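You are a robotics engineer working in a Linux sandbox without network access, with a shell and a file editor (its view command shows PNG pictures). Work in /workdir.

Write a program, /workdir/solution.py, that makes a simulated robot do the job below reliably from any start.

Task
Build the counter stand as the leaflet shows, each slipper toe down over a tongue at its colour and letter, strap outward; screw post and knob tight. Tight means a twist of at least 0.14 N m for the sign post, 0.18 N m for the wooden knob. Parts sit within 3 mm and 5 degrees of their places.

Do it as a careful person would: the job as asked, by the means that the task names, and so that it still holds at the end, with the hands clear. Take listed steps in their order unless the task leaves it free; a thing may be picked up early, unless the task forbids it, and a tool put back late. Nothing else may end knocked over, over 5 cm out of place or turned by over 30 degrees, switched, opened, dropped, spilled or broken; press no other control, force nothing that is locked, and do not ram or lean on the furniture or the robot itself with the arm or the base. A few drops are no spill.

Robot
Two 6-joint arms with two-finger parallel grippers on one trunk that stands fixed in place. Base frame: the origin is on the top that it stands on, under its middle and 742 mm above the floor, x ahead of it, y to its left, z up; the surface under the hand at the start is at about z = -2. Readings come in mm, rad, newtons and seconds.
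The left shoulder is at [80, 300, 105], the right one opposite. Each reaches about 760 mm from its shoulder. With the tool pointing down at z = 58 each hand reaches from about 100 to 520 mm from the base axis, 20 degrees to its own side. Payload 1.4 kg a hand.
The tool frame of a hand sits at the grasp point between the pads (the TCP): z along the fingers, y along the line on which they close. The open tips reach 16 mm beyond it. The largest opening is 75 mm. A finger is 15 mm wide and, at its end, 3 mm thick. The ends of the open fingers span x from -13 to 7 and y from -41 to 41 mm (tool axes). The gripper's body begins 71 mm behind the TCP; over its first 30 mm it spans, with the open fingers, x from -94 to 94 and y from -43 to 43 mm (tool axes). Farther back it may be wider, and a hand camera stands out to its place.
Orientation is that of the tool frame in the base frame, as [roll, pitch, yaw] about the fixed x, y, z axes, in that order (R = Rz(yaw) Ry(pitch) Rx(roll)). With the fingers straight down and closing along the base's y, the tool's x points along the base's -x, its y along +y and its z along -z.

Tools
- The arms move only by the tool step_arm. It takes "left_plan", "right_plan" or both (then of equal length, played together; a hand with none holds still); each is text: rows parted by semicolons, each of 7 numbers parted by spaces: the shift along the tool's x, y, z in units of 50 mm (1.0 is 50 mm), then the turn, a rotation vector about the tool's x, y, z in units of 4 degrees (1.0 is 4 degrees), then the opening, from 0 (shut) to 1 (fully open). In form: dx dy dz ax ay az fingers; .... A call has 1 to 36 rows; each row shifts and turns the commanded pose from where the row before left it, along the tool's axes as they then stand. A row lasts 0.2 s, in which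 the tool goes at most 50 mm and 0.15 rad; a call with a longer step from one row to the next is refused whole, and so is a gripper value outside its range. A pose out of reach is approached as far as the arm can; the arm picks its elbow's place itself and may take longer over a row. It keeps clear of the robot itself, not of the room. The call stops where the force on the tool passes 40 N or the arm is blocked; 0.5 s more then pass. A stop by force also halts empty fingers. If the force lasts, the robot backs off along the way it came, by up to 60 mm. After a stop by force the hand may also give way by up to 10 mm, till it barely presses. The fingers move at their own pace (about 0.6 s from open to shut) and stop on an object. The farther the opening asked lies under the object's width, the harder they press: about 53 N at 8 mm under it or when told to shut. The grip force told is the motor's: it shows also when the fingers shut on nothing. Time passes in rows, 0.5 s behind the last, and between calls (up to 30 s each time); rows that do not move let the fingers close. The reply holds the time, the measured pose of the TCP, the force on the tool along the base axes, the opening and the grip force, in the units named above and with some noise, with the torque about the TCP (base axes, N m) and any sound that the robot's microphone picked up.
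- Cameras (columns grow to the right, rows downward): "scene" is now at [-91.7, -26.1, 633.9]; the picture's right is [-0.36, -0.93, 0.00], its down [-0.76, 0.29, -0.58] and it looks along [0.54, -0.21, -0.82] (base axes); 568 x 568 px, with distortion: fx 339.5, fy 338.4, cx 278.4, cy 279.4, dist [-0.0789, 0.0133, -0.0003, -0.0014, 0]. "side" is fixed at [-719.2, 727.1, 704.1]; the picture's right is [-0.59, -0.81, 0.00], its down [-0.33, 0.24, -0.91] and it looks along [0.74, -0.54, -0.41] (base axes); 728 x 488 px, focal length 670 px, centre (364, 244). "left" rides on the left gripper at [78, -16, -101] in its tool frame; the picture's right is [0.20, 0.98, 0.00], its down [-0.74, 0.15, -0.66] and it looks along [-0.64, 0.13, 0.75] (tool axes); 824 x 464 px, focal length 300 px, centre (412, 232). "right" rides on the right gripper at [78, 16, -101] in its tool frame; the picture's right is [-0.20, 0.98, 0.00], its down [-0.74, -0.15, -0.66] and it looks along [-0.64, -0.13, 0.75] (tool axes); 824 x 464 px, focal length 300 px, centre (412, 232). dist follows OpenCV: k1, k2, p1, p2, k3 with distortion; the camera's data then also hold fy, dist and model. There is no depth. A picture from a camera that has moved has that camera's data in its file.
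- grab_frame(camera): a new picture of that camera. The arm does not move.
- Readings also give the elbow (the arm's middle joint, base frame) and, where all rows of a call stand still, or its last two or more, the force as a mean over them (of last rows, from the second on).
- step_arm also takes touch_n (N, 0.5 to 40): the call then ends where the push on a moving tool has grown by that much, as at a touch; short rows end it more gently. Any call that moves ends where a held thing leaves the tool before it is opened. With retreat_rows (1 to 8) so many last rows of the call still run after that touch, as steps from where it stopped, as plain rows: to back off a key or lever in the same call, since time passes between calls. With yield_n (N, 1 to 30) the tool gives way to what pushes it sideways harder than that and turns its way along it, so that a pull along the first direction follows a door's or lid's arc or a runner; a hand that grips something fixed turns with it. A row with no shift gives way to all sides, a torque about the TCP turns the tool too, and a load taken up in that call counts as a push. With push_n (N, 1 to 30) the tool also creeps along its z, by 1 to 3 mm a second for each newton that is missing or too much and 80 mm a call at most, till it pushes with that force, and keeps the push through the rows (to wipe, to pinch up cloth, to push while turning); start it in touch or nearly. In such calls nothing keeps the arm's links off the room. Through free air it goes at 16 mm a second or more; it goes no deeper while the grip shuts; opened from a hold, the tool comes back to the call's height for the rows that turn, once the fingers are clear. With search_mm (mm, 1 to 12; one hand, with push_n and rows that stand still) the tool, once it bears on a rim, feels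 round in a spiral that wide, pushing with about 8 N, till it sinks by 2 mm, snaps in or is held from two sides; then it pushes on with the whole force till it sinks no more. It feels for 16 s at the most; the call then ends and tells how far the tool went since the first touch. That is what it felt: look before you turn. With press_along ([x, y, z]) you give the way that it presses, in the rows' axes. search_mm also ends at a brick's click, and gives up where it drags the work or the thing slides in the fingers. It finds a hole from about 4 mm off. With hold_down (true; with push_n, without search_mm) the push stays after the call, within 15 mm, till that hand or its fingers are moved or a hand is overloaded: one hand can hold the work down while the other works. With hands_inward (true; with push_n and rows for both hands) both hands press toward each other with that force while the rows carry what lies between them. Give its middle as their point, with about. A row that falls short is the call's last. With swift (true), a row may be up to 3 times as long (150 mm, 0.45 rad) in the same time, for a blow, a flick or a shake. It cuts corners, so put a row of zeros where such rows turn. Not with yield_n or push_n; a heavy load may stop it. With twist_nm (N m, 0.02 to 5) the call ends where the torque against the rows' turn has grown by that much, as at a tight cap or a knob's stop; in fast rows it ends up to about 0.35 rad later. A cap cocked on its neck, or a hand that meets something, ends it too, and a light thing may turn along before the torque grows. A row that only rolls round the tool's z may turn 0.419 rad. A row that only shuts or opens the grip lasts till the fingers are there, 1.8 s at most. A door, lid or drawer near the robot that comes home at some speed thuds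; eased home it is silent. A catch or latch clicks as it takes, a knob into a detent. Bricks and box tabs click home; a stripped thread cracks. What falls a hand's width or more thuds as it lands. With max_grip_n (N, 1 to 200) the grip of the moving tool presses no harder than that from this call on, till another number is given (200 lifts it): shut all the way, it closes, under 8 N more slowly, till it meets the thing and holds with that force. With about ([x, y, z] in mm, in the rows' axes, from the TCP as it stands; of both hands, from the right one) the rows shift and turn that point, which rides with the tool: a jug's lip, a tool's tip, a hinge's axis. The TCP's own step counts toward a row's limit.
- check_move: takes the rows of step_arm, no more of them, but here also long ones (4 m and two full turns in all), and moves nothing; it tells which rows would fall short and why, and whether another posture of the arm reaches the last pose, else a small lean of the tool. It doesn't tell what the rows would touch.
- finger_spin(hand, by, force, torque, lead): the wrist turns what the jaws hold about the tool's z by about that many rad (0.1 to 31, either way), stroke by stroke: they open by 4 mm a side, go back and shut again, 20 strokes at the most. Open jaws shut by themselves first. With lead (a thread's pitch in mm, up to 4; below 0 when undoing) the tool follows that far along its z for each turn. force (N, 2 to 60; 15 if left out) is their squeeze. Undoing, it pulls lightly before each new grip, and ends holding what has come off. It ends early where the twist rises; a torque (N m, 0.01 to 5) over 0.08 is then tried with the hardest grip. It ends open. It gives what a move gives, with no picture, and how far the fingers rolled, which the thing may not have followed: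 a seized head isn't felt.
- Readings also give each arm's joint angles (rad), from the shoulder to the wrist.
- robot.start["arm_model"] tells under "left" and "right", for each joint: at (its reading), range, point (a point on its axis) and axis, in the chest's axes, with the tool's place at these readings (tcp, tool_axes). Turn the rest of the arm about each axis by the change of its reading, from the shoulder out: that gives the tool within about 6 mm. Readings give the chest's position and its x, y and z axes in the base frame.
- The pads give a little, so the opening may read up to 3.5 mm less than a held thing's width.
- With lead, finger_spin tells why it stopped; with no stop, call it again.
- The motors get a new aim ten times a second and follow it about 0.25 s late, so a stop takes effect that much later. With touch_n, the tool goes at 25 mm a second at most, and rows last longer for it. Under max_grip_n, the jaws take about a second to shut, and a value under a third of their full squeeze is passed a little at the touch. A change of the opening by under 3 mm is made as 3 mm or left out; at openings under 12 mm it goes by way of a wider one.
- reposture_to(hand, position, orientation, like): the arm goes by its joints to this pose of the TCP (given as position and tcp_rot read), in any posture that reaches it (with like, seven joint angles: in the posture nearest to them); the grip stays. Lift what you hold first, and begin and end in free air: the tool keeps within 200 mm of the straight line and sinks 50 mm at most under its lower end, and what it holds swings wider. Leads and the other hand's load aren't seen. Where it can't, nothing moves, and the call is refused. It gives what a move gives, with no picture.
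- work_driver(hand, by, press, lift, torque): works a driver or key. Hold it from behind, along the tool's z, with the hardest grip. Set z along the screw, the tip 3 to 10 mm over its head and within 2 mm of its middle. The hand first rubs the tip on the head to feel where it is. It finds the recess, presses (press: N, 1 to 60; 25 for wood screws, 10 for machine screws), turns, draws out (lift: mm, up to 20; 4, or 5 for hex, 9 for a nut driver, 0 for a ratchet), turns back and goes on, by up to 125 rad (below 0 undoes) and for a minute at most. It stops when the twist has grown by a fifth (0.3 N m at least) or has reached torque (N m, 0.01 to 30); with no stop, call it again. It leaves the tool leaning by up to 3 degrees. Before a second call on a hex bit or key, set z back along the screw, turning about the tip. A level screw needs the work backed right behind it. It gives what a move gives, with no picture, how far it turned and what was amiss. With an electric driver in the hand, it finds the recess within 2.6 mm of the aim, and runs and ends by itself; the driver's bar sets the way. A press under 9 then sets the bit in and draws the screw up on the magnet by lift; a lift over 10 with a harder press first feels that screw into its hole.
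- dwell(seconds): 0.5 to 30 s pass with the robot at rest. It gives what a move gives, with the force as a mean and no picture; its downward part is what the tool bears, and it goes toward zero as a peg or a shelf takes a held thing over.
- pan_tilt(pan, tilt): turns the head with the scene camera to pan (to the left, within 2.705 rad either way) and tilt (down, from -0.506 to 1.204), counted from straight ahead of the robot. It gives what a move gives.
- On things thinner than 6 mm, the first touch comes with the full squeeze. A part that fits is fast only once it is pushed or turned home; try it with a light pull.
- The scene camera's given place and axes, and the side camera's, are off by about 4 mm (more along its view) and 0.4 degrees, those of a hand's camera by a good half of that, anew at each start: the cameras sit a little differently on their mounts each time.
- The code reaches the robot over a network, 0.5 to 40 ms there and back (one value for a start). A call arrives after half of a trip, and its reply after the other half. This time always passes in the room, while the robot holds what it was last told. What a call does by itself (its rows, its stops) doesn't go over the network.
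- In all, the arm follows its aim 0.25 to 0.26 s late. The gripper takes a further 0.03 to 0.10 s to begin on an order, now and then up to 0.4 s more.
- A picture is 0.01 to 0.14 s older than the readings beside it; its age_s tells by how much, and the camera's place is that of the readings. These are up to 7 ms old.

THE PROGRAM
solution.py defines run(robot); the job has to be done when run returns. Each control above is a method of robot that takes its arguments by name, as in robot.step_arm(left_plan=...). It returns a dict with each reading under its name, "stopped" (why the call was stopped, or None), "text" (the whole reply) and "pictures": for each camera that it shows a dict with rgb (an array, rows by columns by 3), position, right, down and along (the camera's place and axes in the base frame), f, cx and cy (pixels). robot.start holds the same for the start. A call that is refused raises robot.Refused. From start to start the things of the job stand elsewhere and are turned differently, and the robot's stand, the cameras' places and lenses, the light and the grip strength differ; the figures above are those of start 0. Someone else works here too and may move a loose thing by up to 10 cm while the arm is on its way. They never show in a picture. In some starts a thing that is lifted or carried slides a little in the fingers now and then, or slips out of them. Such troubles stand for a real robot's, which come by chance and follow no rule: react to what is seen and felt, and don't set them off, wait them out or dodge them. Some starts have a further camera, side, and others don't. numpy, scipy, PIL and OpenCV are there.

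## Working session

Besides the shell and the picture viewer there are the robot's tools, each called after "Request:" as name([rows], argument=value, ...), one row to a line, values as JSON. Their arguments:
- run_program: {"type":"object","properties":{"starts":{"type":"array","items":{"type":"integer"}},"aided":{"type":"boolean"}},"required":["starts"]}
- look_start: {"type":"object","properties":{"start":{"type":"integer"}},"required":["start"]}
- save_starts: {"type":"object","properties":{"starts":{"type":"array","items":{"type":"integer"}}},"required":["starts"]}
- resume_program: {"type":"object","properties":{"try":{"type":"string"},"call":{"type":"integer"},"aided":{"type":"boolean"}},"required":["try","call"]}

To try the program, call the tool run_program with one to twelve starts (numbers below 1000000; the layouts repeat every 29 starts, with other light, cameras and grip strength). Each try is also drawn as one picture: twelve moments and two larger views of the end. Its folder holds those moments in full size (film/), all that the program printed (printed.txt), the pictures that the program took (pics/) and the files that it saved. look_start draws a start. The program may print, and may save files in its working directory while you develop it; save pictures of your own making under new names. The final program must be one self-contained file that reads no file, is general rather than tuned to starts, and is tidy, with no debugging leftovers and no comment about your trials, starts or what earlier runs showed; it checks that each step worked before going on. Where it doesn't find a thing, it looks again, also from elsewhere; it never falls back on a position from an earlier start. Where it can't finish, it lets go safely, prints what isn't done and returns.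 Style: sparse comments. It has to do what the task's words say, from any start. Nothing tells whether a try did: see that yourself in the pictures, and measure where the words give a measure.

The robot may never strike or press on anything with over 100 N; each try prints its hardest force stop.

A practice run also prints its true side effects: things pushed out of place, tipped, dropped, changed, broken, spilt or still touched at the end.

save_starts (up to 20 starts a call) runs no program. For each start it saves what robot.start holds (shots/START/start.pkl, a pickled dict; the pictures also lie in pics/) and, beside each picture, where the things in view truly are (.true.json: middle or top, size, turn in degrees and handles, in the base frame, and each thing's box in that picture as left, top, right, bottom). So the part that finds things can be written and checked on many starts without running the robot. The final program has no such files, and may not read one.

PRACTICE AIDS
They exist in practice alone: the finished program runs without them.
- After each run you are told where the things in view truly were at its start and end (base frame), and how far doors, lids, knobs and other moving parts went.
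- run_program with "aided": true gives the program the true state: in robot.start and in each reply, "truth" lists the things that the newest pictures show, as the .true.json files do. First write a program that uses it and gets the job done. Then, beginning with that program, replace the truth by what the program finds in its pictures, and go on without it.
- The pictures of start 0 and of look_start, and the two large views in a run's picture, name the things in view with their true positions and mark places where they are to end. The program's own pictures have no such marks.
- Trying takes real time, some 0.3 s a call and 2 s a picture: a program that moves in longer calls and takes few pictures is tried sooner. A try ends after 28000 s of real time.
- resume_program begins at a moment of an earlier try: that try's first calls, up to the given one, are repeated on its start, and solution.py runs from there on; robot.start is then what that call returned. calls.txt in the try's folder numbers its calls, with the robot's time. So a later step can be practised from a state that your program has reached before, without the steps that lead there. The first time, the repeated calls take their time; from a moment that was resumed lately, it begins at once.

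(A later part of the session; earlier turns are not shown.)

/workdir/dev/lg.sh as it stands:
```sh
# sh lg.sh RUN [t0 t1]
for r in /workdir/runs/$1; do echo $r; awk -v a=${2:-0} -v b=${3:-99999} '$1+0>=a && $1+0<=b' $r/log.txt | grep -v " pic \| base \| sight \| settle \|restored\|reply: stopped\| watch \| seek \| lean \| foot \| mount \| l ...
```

Request:
run_program(starts=[255,256,257,258,259,260,261,262,266,270,281,283])

```text
start 255: the program ran to its end; ended at 1998 s after 1014 calls; force stops 0; side effects: none; picture: runs/064_start255/film.png
truly, at the start (base frame, mm): stand base middle [368.0, 265.0, 12.0], turned 90.0 degrees; small orange right-foot slipper middle [361.0, -62.0, 16.0], turned 16.0 degrees; small orange left-foot slipper middle [444.0, 635.0, 16.0], turned 175.0 degrees; small purple right-foot slipper middle [67.0, 586.0, 16.0], turned -92.0 degrees; small purple left-foot slipper middle [474.0, -212.0, 16.0], turned -80.0 degrees; small teal right-foot slipper middle [103.0, -113.0, 16.0], turned -178.0 degrees; small teal left-foot slipper middle [255.0, 603.0, 16.0], turned 175.0 degrees; wooden tongue middle [178.0, 438.0, 58.0], turned -87.0 degrees; wooden tongue middle [218.0, 440.0, 58.0], turned -87.0 degrees; wooden tongue middle [264.0, 443.0, 58.0], turned -87.0 degrees; wooden tongue middle [304.0, 445.0, 58.0], turned -87.0 degrees; wooden tongue middle [338.0, 446.0, 58.0], turned -87.0 degrees; stand sign middle [141.0, 121.0, 17.0], turned -72.0 degrees; sign post middle [572.0, 81.0, 132.0], turned -110.0 degrees; wooden knob middle [484.0, 97.0, 6.0], turned -149.0 degrees; tongue rack middle [241.0, 442.0, 3.0], turned -87.0 degrees
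truly, at the end (base frame, mm): stand base middle [368.0, 265.0, 12.0], turned 90.0 degrees; small orange right-foot slipper middle [451.0, 220.0, 98.0], turned -118.0 degrees; small orange left-foot slipper middle [453.0, 307.0, 98.0], turned -60.0 degrees; small purple right-foot slipper middle [365.0, 360.0, 98.0], turned 0.0 degrees; small purple left-foot slipper middle [289.0, 318.0, 98.0], turned 59.0 degrees; small teal right-foot slipper middle [288.0, 214.0, 98.0], turned 122.0 degrees; small teal left-foot slipper middle [367.0, 170.0, 99.0], turned -179.0 degrees; wooden tongue middle [295.0, 308.0, 59.0], turned -120.0 degrees; wooden tongue middle [295.0, 222.0, 59.0], turned -60.0 degrees; wooden tongue middle [442.0, 223.0, 59.0], turned -120.0 degrees; wooden tongue middle [441.0, 307.0, 59.0], turned -60.0 degrees; wooden tongue middle [367.0, 350.0, 59.0], turned -180.0 degrees; wooden tongue middle [369.0, 180.0, 59.0], turned -180.0 degrees; stand sign middle [367.0, 264.0, 235.0], turned 90.0 degrees; sign post middle [368.0, 265.0, 146.0], turned -52.0 degrees; wooden knob middle [368.0, 265.0, 274.0], turned -129.0 degrees

start 256: the program ran to its end; ended at 1962 s after 1006 calls; force stops 0; side effects: none; picture: runs/064_start256/film.png
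truly, at the start (base frame, mm): stand base middle [393.0, 236.0, 20.0], turned -91.0 degrees; small orange right-foot slipper middle [336.0, -199.0, 24.0], turned -27.0 degrees; small orange left-foot slipper middle [496.0, 606.0, 24.0], turned -174.0 degrees; small purple right-foot slipper middle [124.0, 505.0, 24.0], turned 24.0 degrees; small purple left-foot slipper middle [568.0, -156.0, 24.0], turned 65.0 degrees; small teal right-foot slipper middle [219.0, -149.0, 24.0], turned -6.0 degrees; small teal left-foot slipper middle [285.0, 585.0, 24.0], turned 171.0 degrees; wooden tongue middle [248.0, 453.0, 66.0], turned -101.0 degrees; wooden tongue middle [281.0, 446.0, 66.0], turned -101.0 degrees; wooden tongue middle [320.0, 438.0, 66.0], turned -101.0 degrees; wooden tongue middle [365.0, 429.0, 66.0], turned -101.0 degrees; wooden tongue middle [405.0, 422.0, 66.0], turned -101.0 degrees; wooden tongue middle [438.0, 415.0, 66.0], turned -101.0 degrees; stand sign middle [175.0, 216.0, 25.0], turned -144.0 degrees; sign post middle [616.0, 116.0, 139.0], turned -92.0 degrees; wooden knob middle [238.0, -5.0, 14.0], turned 63.0 degrees
truly, at the end (base frame, mm): stand base middle [393.0, 236.0, 20.0], turned -92.0 degrees; small orange right-foot slipper middle [311.0, 285.0, 106.0], turned 59.0 degrees; small orange left-foot slipper middle [307.0, 197.0, 106.0], turned 117.0 degrees; small purple right-foot slipper middle [398.0, 141.0, 106.0], turned 180.0 degrees; small purple left-foot slipper middle [471.0, 183.0, 106.0], turned -122.0 degrees; small teal right-foot slipper middle [477.0, 280.0, 106.0], turned -61.0 degrees; small teal left-foot slipper middle [399.0, 331.0, 106.0], turned -2.0 degrees; wooden tongue middle [465.0, 191.0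, 67.0], turned -122.0 degrees; wooden tongue middle [396.0, 321.0, 67.0], turned 178.0 degrees; wooden tongue middle [467.0, 277.0, 67.0], turned -62.0 degrees; wooden tongue middle [391.0, 152.0, 67.0], turned 178.0 degrees; wooden tongue middle [321.0, 281.0, 67.0], turned -122.0 degrees; wooden tongue middle [318.0, 196.0, 67.0], turned -62.0 degrees; stand sign middle [393.0, 236.0, 243.0], turned -92.0 degrees; sign post middle [393.0, 236.0, 153.0], turned -64.0 degrees; wooden knob middle [393.0, 236.0, 282.0], turned 171.0 degrees

start 257: the program ran to its end; ended at 2137 s after 1097 calls; force stops 0; side effects: none; picture: runs/064_start257/film.png
truly, at the start (base frame, mm): stand base middle [374.0, 160.0, 12.0], turned -89.0 degrees; small orange right-foot slipper middle [362.0, -156.0, 16.0], turned -1.0 degrees; small orange left-foot slipper middle [405.0, 552.0, 16.0], turned -170.0 degrees; small purple right-foot slipper middle [72.0, 539.0, 16.0], turned -32.0 degrees; small purple left-foot slipper middle [532.0, -212.0, 16.0], turned 122.0 degrees; small teal right-foot slipper middle [241.0, -238.0, 16.0], turned 11.0 degrees; small teal left-foot slipper middle [274.0, 562.0, 16.0], turned -141.0 degrees; wooden tongue middle [178.0, 335.0, 58.0], turned -73.0 degrees; wooden tongue middle [211.0, 345.0, 58.0], turned -73.0 degrees; wooden tongue middle [249.0, 356.0, 58.0], turned -73.0 degrees; wooden tongue middle [293.0, 369.0, 58.0], turned -73.0 degrees; wooden tongue middle [331.0, 380.0, 58.0], turned -73.0 degrees; wooden tongue middle [364.0, 390.0, 58.0], turned -73.0 degrees; stand sign middle [165.0, 109.0, 17.0], turned 110.0 degrees; sign post middle [452.0, -78.0, 131.0], turned -56.0 degrees; wooden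 knob middle [233.0, -98.0, 6.0], turned -125.0 degrees
truly, at the end (base frame, mm): stand base middle [374.0, 160.0, 12.0], turned -88.0 degrees; small orange right-foot slipper middle [289.0, 203.0, 99.0], turned 62.0 degrees; small orange left-foot slipper middle [291.0, 112.0, 99.0], turned 121.0 degrees; small purple right-foot slipper middle [377.0, 65.0, 99.0], turned -179.0 degrees; small purple left-foot slipper middle [455.0, 111.0, 97.0], turned -119.0 degrees; small teal right-foot slipper middle [453.0, 213.0, 98.0], turned -57.0 degrees; small teal left-foot slipper middle [372.0, 255.0, 98.0], turned 2.0 degrees; wooden tongue middle [302.0, 116.0, 59.0], turned -58.0 degrees; wooden tongue middle [300.0, 201.0, 59.0], turned -118.0 degrees; wooden tongue middle [371.0, 245.0, 59.0], turned 2.0 degrees; wooden tongue middle [448.0, 120.0, 59.0], turned -118.0 degrees; wooden tongue middle [446.0, 205.0, 59.0], turned -58.0 degrees; wooden tongue middle [376.0, 76.0, 59.0], turned -178.0 degrees; stand sign middle [374.0, 161.0, 235.0], turned -87.0 degrees; sign post middle [374.0, 160.0, 145.0], turned 12.0 degrees; wooden knob middle [374.0, 160.0, 274.0], turned -25.0 degrees
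Setback: the post slipped out of the fingers
Setback: no clear way for the left arm

start 258: the program ran to its end; ended at 2525 s after 1411 calls; force stops 0; side effects: none; picture: runs/064_start258/film.png
truly, at the start (base frame, mm): stand base middle [344.0, -181.0, 17.0], turned -104.0 degrees; small orange right-foot slipper middle [380.0, -563.0, 21.0], turned 0.0 degrees; small orange left-foot slipper middle [453.0, 214.0, 21.0], turned 176.0 degrees; small purple right-foot slipper middle [208.0, 178.0, 21.0], turned 4.0 degrees; small purple left-foot slipper middle [551.0, -552.0, 21.0], turned 162.0 degrees; small teal right-foot slipper middle [204.0, -550.0, 21.0], turned 38.0 degrees; small teal left-foot slipper middle [339.0, 166.0, 21.0], turned 174.0 degrees; wooden tongue middle [261.0, 22.0, 63.0], turned -88.0 degrees; wooden tongue middle [295.0, 24.0, 63.0], turned -88.0 degrees; wooden tongue middle [335.0, 25.0, 63.0], turned -88.0 degrees; wooden tongue middle [381.0, 27.0, 63.0], turned -88.0 degrees; wooden tongue middle [421.0, 29.0, 63.0], turned -88.0 degrees; wooden tongue middle [455.0, 30.0, 63.0], turned -88.0 degrees; stand sign middle [442.0, -391.0, 22.0], turned -21.0 degrees; sign post middle [553.0, -403.0, 137.0], turned -95.0 degrees; wooden knob middle [177.0, -416.0, 11.0], turned 115.0 degrees
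truly, at the end (base frame, mm): stand base middle [344.0, -181.0, 17.0], turned -104.0 degrees; small orange right-foot slipper middle [273.0, -118.0, 103.0], turned 46.0 degrees; small orange left-foot slipper middle [251.0, -203.0, 104.0], turned 105.0 degrees; small purple right-foot slipper middle [332.0, -276.0, 103.0], turned 167.0 degrees; small purple left-foot slipper middle [409.0, -250.0, 104.0], turned -134.0 degrees; small teal right-foot slipper middle [433.0, -150.0, 103.0], turned -74.0 degrees; small teal left-foot slipper middle [370.0, -90.0, 104.0], turned -15.0 degrees; wooden tongue middle [365.0, -99.0, 64.0], turned -14.0 degrees; wooden tongue middle [325.0, -264.0, 65.0], turned 166.0 degrees; wooden tongue middle [425.0, -158.0, 64.0], turned -74.0 degrees; wooden tongue middle [404.0, -241.0, 64.0], turned -134.0 degrees; wooden tongue middle [283.0, -122.0, 64.0], turned -134.0 degrees; wooden tongue middle [262.0, -203.0, 64.0], turned -74.0 degrees; stand sign middle [343.0, -181.0, 240.0], turned 77.0 degrees; sign post middle [344.0, -181.0, 151.0], turned -8.0 degrees; wooden knob middle [344.0, -181.0, 287.0], turned -80.0 degrees
Setback: the knob slipped out of the fingers
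Setback: the knob is nowhere to be seen
Setback: the knob is nowhere to be seen
Setback: the knob is nowhere to be seen
Setback: the knob is nowhere to be seen
Setback: the knob is nowhere to be seen
Setback: the knob is nowhere to be seen
Setback: the knob is nowhere to be seen
STOP the knob the knob is nowhere to be seen

start 259: the program ran to its end; ended at 2243 s after 1142 calls; force stops 0; side effects: none; picture: runs/064_start259/film.png
truly, at the start (base frame, mm): stand base middle [287.0, 230.0, 14.0], turned 4.0 degrees; small orange right-foot slipper middle [333.0, -131.0, 18.0], turned -1.0 degrees; small orange left-foot slipper middle [412.0, 599.0, 18.0], turned -179.0 degrees; small purple right-foot slipper middle [123.0, 579.0, 18.0], turned 63.0 degrees; small purple left-foot slipper middle [484.0, -36.0, 18.0], turned -41.0 degrees; small teal right-foot slipper middle [163.0, -101.0, 18.0], turned -76.0 degrees; small teal left-foot slipper middle [314.0, 580.0, 18.0], turned -177.0 degrees; wooden tongue middle [163.0, 431.0, 60.0], turned -87.0 degrees; wooden tongue middle [197.0, 432.0, 60.0], turned -87.0 degrees; wooden tongue middle [237.0, 435.0, 60.0], turned -87.0 degrees; wooden tongue middle [283.0, 437.0, 60.0], turned -87.0 degrees; wooden tongue middle [323.0, 439.0, 60.0], turned -87.0 degrees; wooden tongue middle [357.0, 441.0, 60.0], turned -87.0 degrees; stand sign middle [562.0, 280.0, 19.0], turned 152.0 degrees; sign post middle [479.0, 183.0, 134.0], turned -87.0 degrees; wooden knob middle [92.0, 31.0, 8.0], turned -179.0 degrees
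truly, at the end (base frame, mm): stand base middle [287.0, 230.0, 14.0], turned 4.0 degrees; small orange right-foot slipper middle [247.0, 144.0, 100.0], turned 155.0 degrees; small orange left-foot slipper middle [337.0, 149.0, 100.0], turned -146.0 degrees; small purple right-foot slipper middle [381.0, 238.0, 100.0], turned -85.0 degrees; small purple left-foot slipper middle [331.0, 313.0, 100.0], turned -27.0 degrees; small teal right-foot slipper middle [230.0, 305.0, 100.0], turned 34.0 degrees; small teal left-foot slipper middle [193.0, 228.0, 101.0], turned 92.0 degrees; wooden tongue middle [203.0, 226.0, 62.0], turned -86.0 degrees; wooden tongue middle [240.0, 300.0, 61.0], turned -146.0 degrees; wooden tongue middle [372.0, 236.0, 61.0], turned -86.0 degrees; wooden tongue middle [335.0, 159.0, 61.0], turned -146.0 degrees; wooden tongue middle [251.0, 153.0, 61.0], turned 154.0 degrees; wooden tongue middle [325.0, 306.0, 61.0], turned -26.0 degrees; stand sign middle [287.0, 229.0, 237.0], turned -176.0 degrees; sign post middle [287.0, 230.0, 148.0], turned -9.0 degrees; wooden knob middle [287.0, 230.0, 276.0], turned -143.0 degrees
Setback: no clear way for the left arm
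Setback: the teal slipper 2 does not go over its tongue
Setback: the teal slipper 2 does not go over its tongue

start 260: the program ran to its end; ended at 1936 s after 997 calls; force stops 0; side effects: none; picture: runs/064_start260/film.png
truly, at the start (base frame, mm): stand base middle [366.0, 133.0, 19.0], turned 81.0 degrees; small orange right-foot slipper middle [325.0, -279.0, 23.0], turned -5.0 degrees; small orange left-foot slipper middle [455.0, 488.0, 23.0], turned 170.0 degrees; small purple right-foot slipper middle [86.0, 461.0, 23.0], turned -57.0 degrees; small purple left-foot slipper middle [561.0, -254.0, 23.0], turned -72.0 degrees; small teal right-foot slipper middle [223.0, -219.0, 23.0], turned 5.0 degrees; small teal left-foot slipper middle [247.0, 523.0, 23.0], turned 167.0 degrees; wooden tongue middle [281.0, 360.0, 65.0], turned -95.0 degrees; wooden tongue middle [315.0, 357.0, 65.0], turned -95.0 degrees; wooden tongue middle [354.0, 353.0, 65.0], turned -95.0 degrees; wooden tongue middle [400.0, 349.0, 65.0], turned -95.0 degrees; wooden tongue middle [440.0, 345.0, 65.0], turned -95.0 degrees; wooden tongue middle [474.0, 342.0, 65.0], turned -95.0 degrees; stand sign middle [120.0, 134.0, 24.0], turned -79.0 degrees; sign post middle [366.0, -91.0, 138.0], turned -104.0 degrees; wooden knob middle [56.0, -99.0, 13.0], turned 10.0 degrees
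truly, at the end (base frame, mm): stand base middle [366.0, 134.0, 19.0], turned 81.0 degrees; small orange right-foot slipper middle [441.0, 76.0, 105.0], turned -127.0 degrees; small orange left-foot slipper middle [454.0, 167.0, 105.0], turned -69.0 degrees; small purple right-foot slipper middle [378.0, 227.0, 105.0], turned -8.0 degrees; small purple left-foot slipper middle [293.0, 193.0, 105.0], turned 50.0 degrees; small teal right-foot slipper middle [278.0, 98.0, 105.0], turned 112.0 degrees; small teal left-foot slipper middle [350.0, 40.0, 105.0], turned 171.0 degrees; wooden tongue middle [287.0, 102.0, 66.0], turned -69.0 degrees; wooden tongue middle [299.0, 186.0, 66.0], turned -129.0 degrees; wooden tongue middle [445.0, 164.0, 66.0], turned -69.0 degrees; wooden tongue middle [432.0, 81.0, 66.0], turned -129.0 degrees; wooden tongue middle [352.0, 50.0, 66.0], turned 171.0 degrees; wooden tongue middle [378.0, 217.0, 66.0], turned 171.0 degrees; stand sign middle [365.0, 133.0, 242.0], turned 82.0 degrees; sign post middle [366.0, 134.0, 153.0], turned -37.0 degrees; wooden knob middle [366.0, 134.0, 281.0], turned 50.0 degrees

start 261: the program ran to its end; ended at 2077 s after 1052 calls; force stops 0; side effects: none; picture: runs/064_start261/film.png
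truly, at the start (base frame, mm): stand base middle [394.0, -194.0, 13.0], turned -82.0 degrees; small orange right-foot slipper middle [388.0, -584.0, 17.0], turned -14.0 degrees; small orange left-foot slipper middle [428.0, 163.0, 17.0], turned -172.0 degrees; small purple right-foot slipper middle [150.0, 161.0, 17.0], turned 86.0 degrees; small purple left-foot slipper middle [573.0, -595.0, 17.0], turned 173.0 degrees; small teal right-foot slipper middle [220.0, -543.0, 17.0], turned -2.0 degrees; small teal left-foot slipper middle [297.0, 160.0, 17.0], turned 177.0 degrees; wooden tongue middle [272.0, 7.0, 59.0], turned -93.0 degrees; wooden tongue middle [306.0, 5.0, 59.0], turned -93.0 degrees; wooden tongue middle [346.0, 2.0, 59.0], turned -93.0 degrees; wooden tongue middle [392.0, 0.0, 59.0], turned -93.0 degrees; wooden tongue middle [432.0, -3.0, 59.0], turned -93.0 degrees; wooden tongue middle [466.0, -5.0, 59.0], turned -93.0 degrees; stand sign middle [202.0, -306.0, 18.0], turned -88.0 degrees; sign post middle [516.0, -383.0, 133.0], turned -85.0 degrees; wooden knob middle [323.0, -389.0, 7.0], turned 174.0 degrees
truly, at the end (base frame, mm): stand base middle [394.0, -194.0, 13.0], turned -82.0 degrees; small orange right-foot slipper middle [304.0, -165.0, 99.0], turned 70.0 degrees; small orange left-foot slipper middle [319.0, -252.0, 99.0], turned 129.0 degrees; small purple right-foot slipper middle [408.0, -288.0, 99.0], turned -172.0 degrees; small purple left-foot slipper middle [483.0, -228.0, 100.0], turned -112.0 degrees; small teal right-foot slipper middle [466.0, -133.0, 99.0], turned -51.0 degrees; small teal left-foot slipper middle [382.0, -100.0, 99.0], turned 7.0 degrees; wooden tongue middle [473.0, -225.0, 60.0],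 turned -112.0 degrees; wooden tongue middle [460.0, -142.0, 60.0], turned -52.0 degrees; wooden tongue middle [406.0, -278.0, 60.0], turned -172.0 degrees; wooden tongue middle [382.0, -110.0, 60.0], turned -172.0 degrees; wooden tongue middle [327.0, -247.0, 60.0], turned -52.0 degrees; wooden tongue middle [315.0, -164.0, 60.0], turned -112.0 degrees; stand sign middle [393.0, -195.0, 236.0], turned -82.0 degrees; sign post middle [394.0, -194.0, 147.0], turned -92.0 degrees; wooden knob middle [394.0, -194.0, 275.0], turned 172.0 degrees

start 262: the program ran to its end; ended at 1945 s after 990 calls; force stops 0; side effects: none; picture: runs/064_start262/film.png
truly, at the start (base frame, mm): stand base middle [402.0, 194.0, 17.0], turned 11.0 degrees; small orange right-foot slipper middle [387.0, -178.0, 21.0], turned -23.0 degrees; small orange left-foot slipper middle [394.0, 549.0, 21.0], turned 179.0 degrees; small purple right-foot slipper middle [42.0, 567.0, 21.0], turned -154.0 degrees; small purple left-foot slipper middle [590.0, -61.0, 21.0], turned 14.0 degrees; small teal right-foot slipper middle [231.0, -197.0, 21.0], turned -21.0 degrees; small teal left-foot slipper middle [234.0, 571.0, 21.0], turned -175.0 degrees; wooden tongue middle [135.0, 380.0, 63.0], turned -89.0 degrees; wooden tongue middle [169.0, 381.0, 63.0], turned -89.0 degrees; wooden tongue middle [209.0, 381.0, 63.0], turned -89.0 degrees; wooden tongue middle [255.0, 382.0, 63.0], turned -89.0 degrees; wooden tongue middle [295.0, 383.0, 63.0], turned -89.0 degrees; wooden tongue middle [329.0, 384.0, 63.0], turned -89.0 degrees; stand sign middle [156.0, 1.0, 22.0], turned 61.0 degrees; sign post middle [449.0, -10.0, 136.0], turned -81.0 degrees; wooden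 knob middle [159.0, 97.0, 11.0], turned 61.0 degrees
truly, at the end (base frame, mm): stand base middle [403.0, 194.0, 17.0], turned 11.0 degrees; small orange right-foot slipper middle [373.0, 104.0, 103.0], turned 163.0 degrees; small orange left-foot slipper middle [462.0, 121.0, 103.0], turned -140.0 degrees; small purple right-foot slipper middle [494.0, 218.0, 103.0], turned -78.0 degrees; small purple left-foot slipper middle [430.0, 285.0, 103.0], turned -20.0 degrees; small teal right-foot slipper middle [336.0, 262.0, 103.0], turned 43.0 degrees; small teal left-foot slipper middle [309.0, 177.0, 104.0], turned 101.0 degrees; wooden tongue middle [319.0, 178.0, 64.0], turned -79.0 degrees; wooden tongue middle [346.0, 258.0, 64.0], turned -139.0 degrees; wooden tongue middle [459.0, 131.0, 64.0], turned -139.0 degrees; wooden tongue middle [486.0, 211.0, 64.0], turned -79.0 degrees; wooden tongue middle [375.0, 114.0, 64.0], turned 161.0 degrees; wooden tongue middle [430.0, 274.0, 64.0], turned 161.0 degrees; stand sign middle [403.0, 195.0, 240.0], turned -168.0 degrees; sign post middle [403.0, 194.0, 150.0], turned -40.0 degrees; wooden knob middle [403.0, 194.0, 279.0], turned 96.0 degrees

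start 266: the program ran to its end; ended at 2020 s after 1023 calls; force stops 0; side effects: none; picture: runs/064_start266/film.png
truly, at the start (base frame, mm): stand base middle [519.0, 129.0, 10.0], turned -4.0 degrees; small orange right-foot slipper middle [320.0, -96.0, 14.0], turned -31.0 degrees; small orange left-foot slipper middle [503.0, 521.0, 14.0], turned 179.0 degrees; small purple right-foot slipper middle [265.0, 555.0, 14.0], turned -100.0 degrees; small purple left-foot slipper middle [517.0, -215.0, 14.0], turned -145.0 degrees; small teal right-foot slipper middle [93.0, -139.0, 14.0], turned 95.0 degrees; small teal left-foot slipper middle [408.0, 570.0, 14.0], turned -10.0 degrees; wooden tongue middle [195.0, 422.0, 56.0], turned -107.0 degrees; wooden tongue middle [228.0, 412.0, 56.0], turned -107.0 degrees; wooden tongue middle [266.0, 400.0, 56.0], turned -107.0 degrees; wooden tongue middle [310.0, 386.0, 56.0], turned -107.0 degrees; wooden tongue middle [348.0, 374.0, 56.0], turned -107.0 degrees; wooden tongue middle [381.0, 364.0, 56.0], turned -107.0 degrees; stand sign middle [284.0, 48.0, 15.0], turned 166.0 degrees; sign post middle [496.0, -67.0, 130.0], turned -87.0 degrees; wooden knob middle [128.0, 112.0, 4.0], turned 62.0 degrees
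truly, at the end (base frame, mm): stand base middle [519.0, 129.0, 10.0], turned -4.0 degrees; small orange right-foot slipper middle [468.0, 49.0, 97.0], turned 147.0 degrees; small orange left-foot slipper middle [559.0, 43.0, 96.0], turned -154.0 degrees; small purple right-foot slipper middle [614.0, 129.0, 96.0], turned -92.0 degrees; small purple left-foot slipper middle [577.0, 204.0, 97.0], turned -35.0 degrees; small teal right-foot slipper middle [476.0, 213.0, 96.0], turned 27.0 degrees; small teal left-foot slipper middle [425.0, 137.0, 96.0], turned 85.0 degrees; wooden tongue middle [556.0, 53.0, 57.0], turned -154.0 degrees; wooden tongue middle [482.0, 205.0, 57.0], turned -154.0 degrees; wooden tongue middle [604.0, 124.0, 57.0], turned -94.0 degrees; wooden tongue middle [567.0, 199.0, 57.0], turned 146.0 degrees; wooden tongue middle [435.0, 136.0, 57.0], turned -94.0 degrees; wooden tongue middle [471.0, 59.0, 57.0], turned 146.0 degrees; stand sign middle [519.0, 128.0, 233.0], turned -4.0 degrees; sign post middle [519.0, 129.0, 144.0], turned -33.0 degrees; wooden knob middle [519.0, 129.0, 272.0], turned 73.0 degrees

start 270: the program ran to its end; ended at 1810 s after 926 calls; force stops 0; side effects: none; picture: runs/064_start270/film.png
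truly, at the start (base frame, mm): stand base middle [400.0, 150.0, 12.0], turned -6.0 degrees; small orange right-foot slipper middle [317.0, -100.0, 16.0], turned -6.0 degrees; small orange left-foot slipper middle [526.0, 629.0, 16.0], turned 175.0 degrees; small purple right-foot slipper middle [306.0, 643.0, 16.0], turned -20.0 degrees; small purple left-foot slipper middle [526.0, -219.0, 16.0], turned 19.0 degrees; small teal right-foot slipper middle [141.0, -118.0, 16.0], turned 101.0 degrees; small teal left-foot slipper middle [409.0, 548.0, 16.0], turned -177.0 degrees; wooden tongue middle [309.0, 399.0, 58.0], turned -110.0 degrees; wooden tongue middle [341.0, 388.0, 58.0], turned -110.0 degrees; wooden tongue middle [376.0, 375.0, 58.0], turned -110.0 degrees; wooden tongue middle [422.0, 359.0, 58.0], turned -110.0 degrees; wooden tongue middle [459.0, 345.0, 58.0], turned -110.0 degrees; wooden tongue middle [491.0, 333.0, 58.0], turned -110.0 degrees; stand sign middle [178.0, 65.0, 17.0], turned -23.0 degrees; sign post middle [579.0, 23.0, 132.0], turned -57.0 degrees; wooden knob middle [190.0, 180.0, 6.0], turned 129.0 degrees
truly, at the end (base frame, mm): stand base middle [400.0, 150.0, 12.0], turned -6.0 degrees; small orange right-foot slipper middle [350.0, 70.0, 98.0], turned 146.0 degrees; small orange left-foot slipper middle [437.0, 63.0, 98.0], turned -157.0 degrees; small purple right-foot slipper middle [495.0, 143.0, 98.0], turned -95.0 degrees; small purple left-foot slipper middle [458.0, 225.0, 98.0], turned -37.0 degrees; small teal right-foot slipper middle [357.0, 234.0, 98.0], turned 25.0 degrees; small teal left-foot slipper middle [306.0, 162.0, 99.0], turned 84.0 degrees; wooden tongue middle [485.0, 141.0, 59.0], turned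 -96.0 degrees; wooden tongue middle [451.0, 218.0, 59.0], turned 144.0 degrees; wooden tongue middle [434.0, 72.0, 59.0], turned -156.0 degrees; wooden tongue middle [365.0, 227.0, 59.0], turned -156.0 degrees; wooden tongue middle [316.0, 158.0, 59.0], turned -96.0 degrees; wooden tongue middle [351.0, 81.0, 59.0], turned -36.0 degrees; stand sign middle [400.0, 149.0, 235.0], turned -6.0 degrees; sign post middle [400.0, 150.0, 146.0], turned -6.0 degrees; wooden knob middle [400.0, 150.0, 274.0], turned 109.0 degrees

start 281: the program ran to its end; ended at 2077 s after 1066 calls; force stops 0; side effects: none; picture: runs/064_start281/film.png
truly, at the start (base frame, mm): stand base middle [279.0, -208.0, 11.0], turned -16.0 degrees; small orange right-foot slipper middle [297.0, -601.0, 15.0], turned -7.0 degrees; small orange left-foot slipper middle [471.0, 128.0, 15.0], turned 167.0 degrees; small purple right-foot slipper middle [230.0, 144.0, 15.0], turned 169.0 degrees; small purple left-foot slipper middle [467.0, -647.0, 15.0], turned 141.0 degrees; small teal right-foot slipper middle [55.0, -567.0, 15.0], turned 63.0 degrees; small teal left-foot slipper middle [338.0, 140.0, 15.0], turned -169.0 degrees; wooden tongue middle [286.0, 1.0, 58.0], turned -99.0 degrees; wooden tongue middle [319.0, -4.0, 58.0], turned -99.0 degrees; wooden tongue middle [359.0, -10.0, 58.0], turned -99.0 degrees; wooden tongue middle [404.0, -17.0, 58.0], turned -99.0 degrees; wooden tongue middle [444.0, -23.0, 58.0], turned -99.0 degrees; wooden tongue middle [477.0, -29.0, 58.0], turned -99.0 degrees; stand sign middle [557.0, -250.0, 16.0], turned 111.0 degrees; sign post middle [486.0, -448.0, 131.0], turned -121.0 degrees; wooden knob middle [140.0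, -423.0, 5.0], turned 16.0 degrees
truly, at the end (base frame, mm): stand base middle [279.0, -208.0, 11.0], turned -16.0 degrees; small orange right-foot slipper middle [209.0, -271.0, 97.0], turned 135.0 degrees; small orange left-foot slipper middle [297.0, -301.0, 97.0], turned -168.0 degrees; small purple right-foot slipper middle [371.0, -233.0, 98.0], turned -106.0 degrees; small purple left-foot slipper middle [350.0, -143.0, 98.0], turned -47.0 degrees; small teal right-foot slipper middle [255.0, -116.0, 98.0], turned 13.0 degrees; small teal left-foot slipper middle [190.0, -178.0, 98.0], turned 72.0 degrees; wooden tongue middle [341.0, -150.0, 59.0], turned -46.0 degrees; wooden tongue middle [299.0, -290.0, 59.0], turned -166.0 degrees; wooden tongue middle [361.0, -232.0, 59.0], turned -106.0 degrees; wooden tongue middle [260.0, -125.0, 59.0], turned -166.0 degrees; wooden tongue middle [219.0, -267.0, 59.0], turned -46.0 degrees; wooden tongue middle [198.0, -184.0, 59.0], turned -106.0 degrees; stand sign middle [280.0, -207.0, 234.0], turned 163.0 degrees; sign post middle [279.0, -208.0, 145.0], turned -63.0 degrees; wooden knob middle [279.0, -208.0, 273.0], turned 147.0 degrees

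start 283: the program ran to its end; ended at 2440 s after 1316 calls; force stops 0; side effects: none; picture: runs/064_start283/film.png
truly, at the start (base frame, mm): stand base middle [303.0, 133.0, 15.0], turned -82.0 degrees; small orange right-foot slipper middle [349.0, -294.0, 19.0], turned 3.0 degrees; small orange left-foot slipper middle [384.0, 479.0, 19.0], turned -169.0 degrees; small purple right-foot slipper middle [114.0, 534.0, 19.0], turned -118.0 degrees; small purple left-foot slipper middle [573.0, -242.0, 19.0], turned 60.0 degrees; small teal right-foot slipper middle [166.0, -164.0, 19.0], turned -23.0 degrees; small teal left-foot slipper middle [263.0, 482.0, 19.0], turned -178.0 degrees; wooden tongue middle [162.0, 318.0, 61.0], turned -84.0 degrees; wooden tongue middle [196.0, 322.0, 61.0], turned -84.0 degrees; wooden tongue middle [236.0, 327.0, 61.0], turned -84.0 degrees; wooden tongue middle [281.0, 332.0, 61.0], turned -84.0 degrees; wooden tongue middle [321.0, 336.0, 61.0], turned -84.0 degrees; wooden tongue middle [355.0, 340.0, 61.0], turned -84.0 degrees; stand sign middle [518.0, 148.0, 20.0], turned 24.0 degrees; sign post middle [547.0, 1.0, 134.0], turned -117.0 degrees; wooden knob middle [344.0, -145.0, 9.0], turned -27.0 degrees
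truly, at the end (base frame, mm): stand base middle [303.0, 133.0, 15.0], turned -82.0 degrees; small orange right-foot slipper middle [214.0, 166.0, 102.0], turned 69.0 degrees; small orange left-foot slipper middle [227.0, 75.0, 102.0], turned 128.0 degrees; small purple right-foot slipper middle [318.0, 39.0, 102.0], turned -171.0 degrees; small purple left-foot slipper middle [390.0, 95.0, 102.0], turned -111.0 degrees; small teal right-foot slipper middle [376.0, 192.0, 101.0], turned -49.0 degrees; small teal left-foot slipper middle [290.0, 227.0, 102.0], turned 8.0 degrees; wooden tongue middle [290.0, 216.0, 62.0], turned -172.0 degrees; wooden tongue middle [237.0, 80.0, 62.0], turned -52.0 degrees; wooden tongue middle [224.0, 164.0, 62.0], turned 68.0 degrees; wooden tongue middle [381.0, 100.0, 63.0], turned -112.0 degrees; wooden tongue middle [315.0, 49.0, 62.0], turned -172.0 degrees; wooden tongue middle [369.0, 185.0, 62.0], turned -52.0 degrees; stand sign middle [302.0, 133.0, 238.0], turned -82.0 degrees; sign post middle [303.0, 133.0, 149.0], turned -38.0 degrees; wooden knob middle [303.0, 133.0, 277.0], turned -25.0 degrees
Setback: the post does not go onto its pin
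Setback: the knob does not go onto its pin
```

```bash
cd /workdir/dev; sh lg.sh 064_start258 | cut -c1-170 | sed -n '/CHECKPOINT.*the knob/,$p' | head -40; echo; for r in ../runs/064_*; do echo $r $(grep -E "SIGN AT" $r/log.txt | awk '{print $5}'); done; grep -n "def lose" -A14 arm.py; grep -n "\.home" *.py | grep -v "^[tqsfpe][0-9]*\.py"
```

```text
1386.2 CHECKPOINT 749 the knob cpu 94
1387.6 TAKE knob right grasp 499 [0.0 0.0 27.0] [-0.20 -0.73 -0.66] 32 cost 6.06 0.50 16.00
1410.2 closed 29.40 32 49.80 [-4.0 0.1 -0.1] [-1.3 0.1 1.3 0.0 -0.7 -0.6]
1431.0 feel 1 4
1447.3 seat 0 [-1.5 0.1 -0.9] [-0.1 0.6 3.5]
1449.0 SLID knob [0.84 0.21 0.93 0.53 -0.36 -0.85] 0.74 0.74
1449.0 feel 1 4
1453.9 right stopped in row 7 the held thing left the tool
1453.9 CHECKPOINT 783 
1453.9 TROUBLE the knob slipped out of the fingers
1465.0 DESYNC left [-11.3 33.0 -8.0 -18.4 -3.7 -13.8] 6.82 0.02
1481.9 TUMBLED knob 3 0.34 [29.1 -82.8 146.9] [-0.20 0.52 -0.83]
1546.4 DESYNC right [3.3 -23.3 28.8 -20.1 -7.2 9.2] 4.83 0.01
1607.9 CHECKPOINT 872 
1607.9 TROUBLE the knob is nowhere to be seen
1623.3 TUMBLED knob 3 0.18 [27.3 -90.6 131.7] [-0.62 -0.28 -0.73]
1768.9 CHECKPOINT 965 
1768.9 TROUBLE the knob is nowhere to be seen
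1799.3 TUMBLED knob 3 0 [-1.3 4.0 60.0] [0.00 1.00 0.00]
1927.8 CHECKPOINT 1053 
1927.8 TROUBLE the knob is nowhere to be seen
1945.0 TUMBLED knob 3 0 [-1.2 3.8 60.0] [0.00 1.00 0.00]
2083.8 CHECKPOINT 1149 
2083.8 TROUBLE the knob is nowhere to be seen
2103.0 TUMBLED knob 3 0.09 [-29.3 -88.7 135.3] [0.24 0.47 0.85]
2236.5 CHECKPOINT 1233 
2236.5 TROUBLE the knob is nowhere to be seen
2254.2 TUMBLED knob 3 0 [-1.1 3.8 60.0] [0.00 1.00 0.00]
2375.6 CHECKPOINT 1318 
2375.6 TROUBLE the knob is nowhere to be seen
2393.8 TUMBLED knob 3 0 [-1.1 3.8 60.0] [0.00 1.00 0.00]
2519.6 CHECKPOINT 1407 
2519.6 TROUBLE the knob is nowhere to be seen
2525.2 END

../runs/064_start255 -0.62 -0.41 -1.30
../runs/064_start256 -0.04 -0.16 -0.12
../runs/064_start257 1.03 0.98 1.61
../runs/064_start258
../runs/064_start259 -0.41 0.16 0.24
../runs/064_start260 0.64 0.40 -0.07
../runs/064_start261 -0.42 -0.25 -0.30
../runs/064_start262 1.33 0.84 2.05
../runs/064_start266 -0.21 -0.20 -0.19
../runs/064_start270 0.13 0.16 0.29
../runs/064_start281 -0.48 -0.45 -0.88
../runs/064_start283 -0.25 0.02 -0.39
239:    def lose(self):
240-        thing = self.let_go()
241-        thing.lost = True
242-        raise Trouble("the %s slipped out of the fingers" % thing.name)
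243-
244-    def split(self, a, b):
245-        far, turn = apart(*self.motors.fk(np.array([a, b])))
246-        return [b] if far < 49 and turn < 0.147 else self.split(a, (a + b) / 2) + self.split((a + b) / 2, b)
247-
248-    def anchor(self):
249-        """Command the pose where the arm stands, since rows count from the commanded pose."""
250-        self.aim = np.clip(self.reading, self.motors.lo, self.motors.hi)
251-        T = self.motors.fk(self.aim)
252-        with suppress(self.rig.robot.Refused):
253-            self.rig.call("reposture_to", hand=self.name, position=T[:3, 3].tolist(),
job.py:40:            thing.mounted, thing.lost, thing.home = False, True, None
job.py:57:                arm, tongue.home = tongue.hand, shifted(goal.T, -5 * UP)
job.py:142:        slipper.home = self.poised(k)
job.py:446:        sign.home = shifted(goal.T, -2 * UP)
job.py:571:                if thing.home is not None and np.hypot(*(last - thing.home)[:2, 3]) < 15:
job.py:573:                        self.mount(thing, thing.home)
parts.py:31:        self.T = self.hand = self.grip = self.source = self.home = None
```

```bash
cd /workdir/dev; sh lg.sh 064_start283 | cut -c1-150 | sed -n '/CHECKPOINT.*the post/,$p' | grep -v "stroke\|stopped in row\|DESYNC" | head -130
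```

```text
1003.0 CHECKPOINT 585 the post cpu 82
1004.7 TAKE post right grasp 163 [0.0 0.0 174.0] [0.75 0.43 -0.50] 25 cost 1.81 0.00 26.00
1015.6 closed 24.10 25 55.50 [3.0 -1.0 -2.2] [1.2 -0.7 0.0 0.0 -0.0 -0.1]
1033.1 SLID post [0.04 -0.19 -0.11 -0.08 -0.04 0.11] 0.26 0.26
1039.0 feel 1 4
1052.2 seat 0 [-1.1 -0.0 0.3] [1.4 2.0 1.1]
1054.0 feel 1 4
1067.2 seat 1 [2.5 0.0 0.0] [4.0 2.4 3.9]
1069.0 feel 1 4
1078.0 seat 2 [-1.1 -1.5 0.3] [0.8 1.4 2.2]
1079.7 feel 1 4
1093.0 seat 3 [1.7 1.7 0.3] [3.9 0.8 3.1]
1094.7 feel 1 4
1107.9 seat 4 [-1.6 0.8 0.1] [-1.1 0.6 -1.2]
1109.6 feel 1 4
1118.7 seat 5 [-0.1 -4.7 0.2] [1.8 0.9 1.3]
1120.4 feel 1 3
1131.6 seat 6 [5.0 1.5 -0.3] [2.2 1.1 1.2]
1133.3 feel 1 4
1142.4 seat 7 [-3.1 1.7 0.0] [3.7 2.2 3.3]
1144.1 feel 1 4
1157.8 seat 8 [1.8 -2.2 0.5] [4.7 3.6 2.7]
1159.5 feel 1 3
1170.6 seat 9 [5.4 3.3 -0.2] [1.7 1.1 2.0]
1172.3 feel 1 4
1185.4 seat 10 [-3.5 -4.3 0.0] [2.9 2.6 2.2]
1187.2 feel 1 3
1200.4 seat 11 [4.4 2.4 0.0] [3.4 3.3 2.1]
1200.4 CHECKPOINT 702 
1200.4 TROUBLE the post does not go onto its pin
1206.4 SLID post [-0.71 0.40 1.01 -0.42 0.70 -0.62] 0.62 0.62
1213.4 feel 1 4
1222.3 seat 0 [-0.8 -2.1 -0.2] [3.4 2.1 4.0]
1224.1 feel 1 4
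1235.1 seat 1 [1.6 -0.8 -6.8] [-0.8 -1.2 0.1]
1235.1 seated? [-0.7 -1.7 -6.6]
1237.5 swung
1239.4 thread -24.00 -0.25 0.54 [0.0 -0.3 -8.8]
1245.5 SCREW left [-0.71 0.00 -0.71] -0.71 -66.00 -198.00 -148.50 5.50
1449.3 MOUNTED post [0.20 0.42 0.17 0.02 0.02 0.01]
1449.3 CHECKPOINT 798 the sign cpu 98
1450.7 TAKE sign left grasp 420 [40.0 0.0 34.0] [0.34 0.00 -0.94] 20 cost 10.02 0.00 16.00
1467.1 closed 19.40 20 55.70 [4.6 1.9 2.3] [0.9 0.0 5.3 -0.1 0.2 -0.1]
1468.8 PASS sign to right 123 [-40.0 -9.1 25.0] [-0.34 0.94 0.00] 50 7.53 9.94
1490.7 closed 49.30 50 56.00 [-0.68 -0.07 -0.57] [-1.1 -0.9 -0.1 0.1 -0.2 0.4]
1506.7 feel 1 4
1522.7 seat 0 [-2.3 -1.3 -10.1] [-0.1 -6.9 -1.1]
1522.7 seated? [-1.2 -0.5 -10.0]
1522.7 sign down [-1.2 -0.5 49.0] [-0.1 -6.9 -1.1]
1526.1 sign down [-1.1 -1.4 25.9] [0.5 -1.1 1.8]
1529.0 sign down [-1.0 -1.7 2.7] [1.6 5.0 1.7]
1532.0 sign down [-0.76 -0.90 -0.79] [0.2 2.5 0.9]
1535.2 MOUNTED sign [-0.3 -0.6 1.5 0.2 0.1 -0.1]
1535.2 sign off -1.17 0.00
1535.2 CHECKPOINT 847 the knob cpu 105
1536.6 TAKE knob left grasp 279 [-2.5 2.5 25.5] [0.50 -0.50 -0.71] 32 cost 5.80 0.00 16.00
1560.7 closed 29.90 32 55.60 [3.5 0.6 -0.8] [0.0 0.2 1.7 -0.1 -0.1 -0.2]
1575.5 feel 1 4
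1591.1 seat 0 [-0.5 0.1 -1.5] [1.1 -0.5 4.6]
1591.1 seated? [-0.10 -0.16 -0.65]
1593.1 feel 1 4
1609.1 seat 1 [2.6 -1.8 -3.6] [1.5 -0.9 2.2]
1609.1 seated? [3.1 -2.0 -2.6]
1611.4 feel 1 4
1623.2 seat 2 [0.2 -3.8 -0.5] [1.0 -0.7 5.9]
1624.9 feel 1 4
1638.7 seat 3 [2.3 0.0 -1.8] [1.0 -1.9 5.9]
1638.7 seated? [2.0 -0.4 -0.7]
1640.7 feel 1 4
1652.5 seat 4 [-1.9 0.3 -1.5] [0.5 -0.5 3.6]
1652.5 seated? [-1.8 -0.0 -0.5]
1654.5 feel 1 4
1668.4 seat 5 [3.9 -1.6 -3.4] [2.4 -1.7 3.0]
1668.4 seated? [3.5 -1.9 -2.6]
1670.7 feel 1 4
1682.0 seat 6 [2.7 -2.2 -3.1] [2.6 -0.7 4.1]
1682.0 seated? [3.0 -2.3 -2.7]
1684.2 feel 1 4
1696.0 seat 7 [-0.8 1.0 -1.7] [0.6 -1.3 5.2]
1696.0 seated? [-1.2 0.8 -0.7]
1698.0 feel 1 4
1713.8 seat 8 [1.5 -0.7 -1.5] [1.1 0.0 4.3]
1713.8 seated? [1.8 -0.7 -0.6]
1715.9 feel 1 4
1731.9 seat 9 [0.9 3.0 -1.5] [1.1 -0.7 3.6]
1731.9 seated? [0.8 2.9 -0.5]
1733.9 feel 1 4
1749.9 seat 10 [0.3 -5.9 -1.0] [1.1 -0.1 5.0]
1751.6 feel 1 4
1763.3 seat 11 [1.9 2.7 -1.4] [-0.4 0.2 3.1]
1763.3 seated? [1.2 2.5 -0.6]
1763.3 CHECKPOINT 983 
1763.3 TROUBLE the knob does not go onto its pin
1772.9 feel 1 4
1784.7 seat 0 [0.2 -0.4 -3.5] [1.4 1.0 3.9]
1784.7 seated? [-0.3 -0.3 -2.9]
1787.8 swung
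1789.7 thread -42.00 -0.17 0.41 [-4.5 1.0 -6.3]
1796.6 SCREW right [-0.97 0.00 -0.26] -0.97 24.00 -96.00 -6.00 247.50
2026.7 MOUNTED knob [-0.51 0.18 0.09 -0.00 -0.01 -0.07]
2026.7 MOUNTED sign [0.25 -0.25 0.04 -0.06 -0.17 -0.14]
2026.7 SIGN AT -1.50 -0.25
2026.7 SCREW right [-0.97 0.00 -0.26] -0.97 24.00 -96.00 -6.00 241.75
2091.6 MOUNTED knob [-0.14 0.17 0.48 -0.00 -0.01 -0.12]
2091.6 MOUNTED sign [0.13 -0.28 -0.10 -0.06 -0.08 0.30]
2091.6 SIGN AT -5 0.02
2091.6 CHECKPOINT 1114 setting the slippers straight cpu 118
2142.3 RETAKE right 0.00 54.00 -10.91
2142.3 MOUNTED purple slipper 2 [-0.2 1.4 -0.6 0.2 0.5 -0.2]
2150.1 closed 46.90 54.00 4.60 [0.6 0.9 -1.7] [3.6 0.7 1.5 0.1 0.6 0.5]
2157.8 MOUNTED purple slipper 2 [0.7 0.9 1.9 -1.4 0.6 -1.2]
2162.9 RETAKE right 0.00 18.40 12.91
2162.9 MOUNTED purple slipper 1 [-2.7 3.0 -3.3 0.9 -0.0 -1.6]
2171.6 closed 13.60 18.40 9.40 [4.8 1.5 0.3] [0.2 -1.1 2.6 0.3 0.1 -0.1]
2180.2 MOUNTED purple slipper 1 [-11.1 2.1 0.8 -1.0 2.0 -7.1]
2180.2 ROCK 2 left 1 [0.35 -0.58 -0.74] [7.0 2.0 16.0] 0.46
2199.8   led [-3.1 2.1 -5.8] 
2202.2   left 
2210.2 RETAKE left 0.00 57.00 -10.68
2210.2 MOUNTED teal slipper 2 [0.04 0.24 -0.66 -0.22 -0.70 0.06]
2217.2 closed 51.00 57.00 5.50 [1.4 2.5 -1.1] [1.1 0.2 1.6 -0.1 0.2 -0.2]
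2224.4 MOUNTED teal slipper 2 [-1.1 -0.2 2.1 -1.2 -1.4 1.2]
2237.4 RETAKE left 0.00 54.00 -8.51
2237.4 MOUNTED orange slipper 1 [-0.23 0.25 0.69 -0.34 -0.99 -0.09]
2245.0 closed 44.90 54.00 6.10 [0.2 -1.6 -2.9] [-1.9 -1.4 -1.2 0.4 -0.3 -0.4]
2252.6 MOUNTED orange slipper 1 [-0.2 0.1 2.4 -2.0 -1.4 -0.3]
2265.8 RETAKE right 0.00 54.00 -7.69
2265.8 MOUNTED orange slipper 2 [0.45 0.48 0.99 -0.99 0.23 0.31]
2273.3 closed 51.00 54.00 10.60 [2.7 -1.0 -2.5] [0.5 1.3 0.9 -0.1 0.0 -0.1]
2281.1 MOUNTED orange slipper 2 [-0.6 0.9 1.3 -0.8 0.5 1.1]
```

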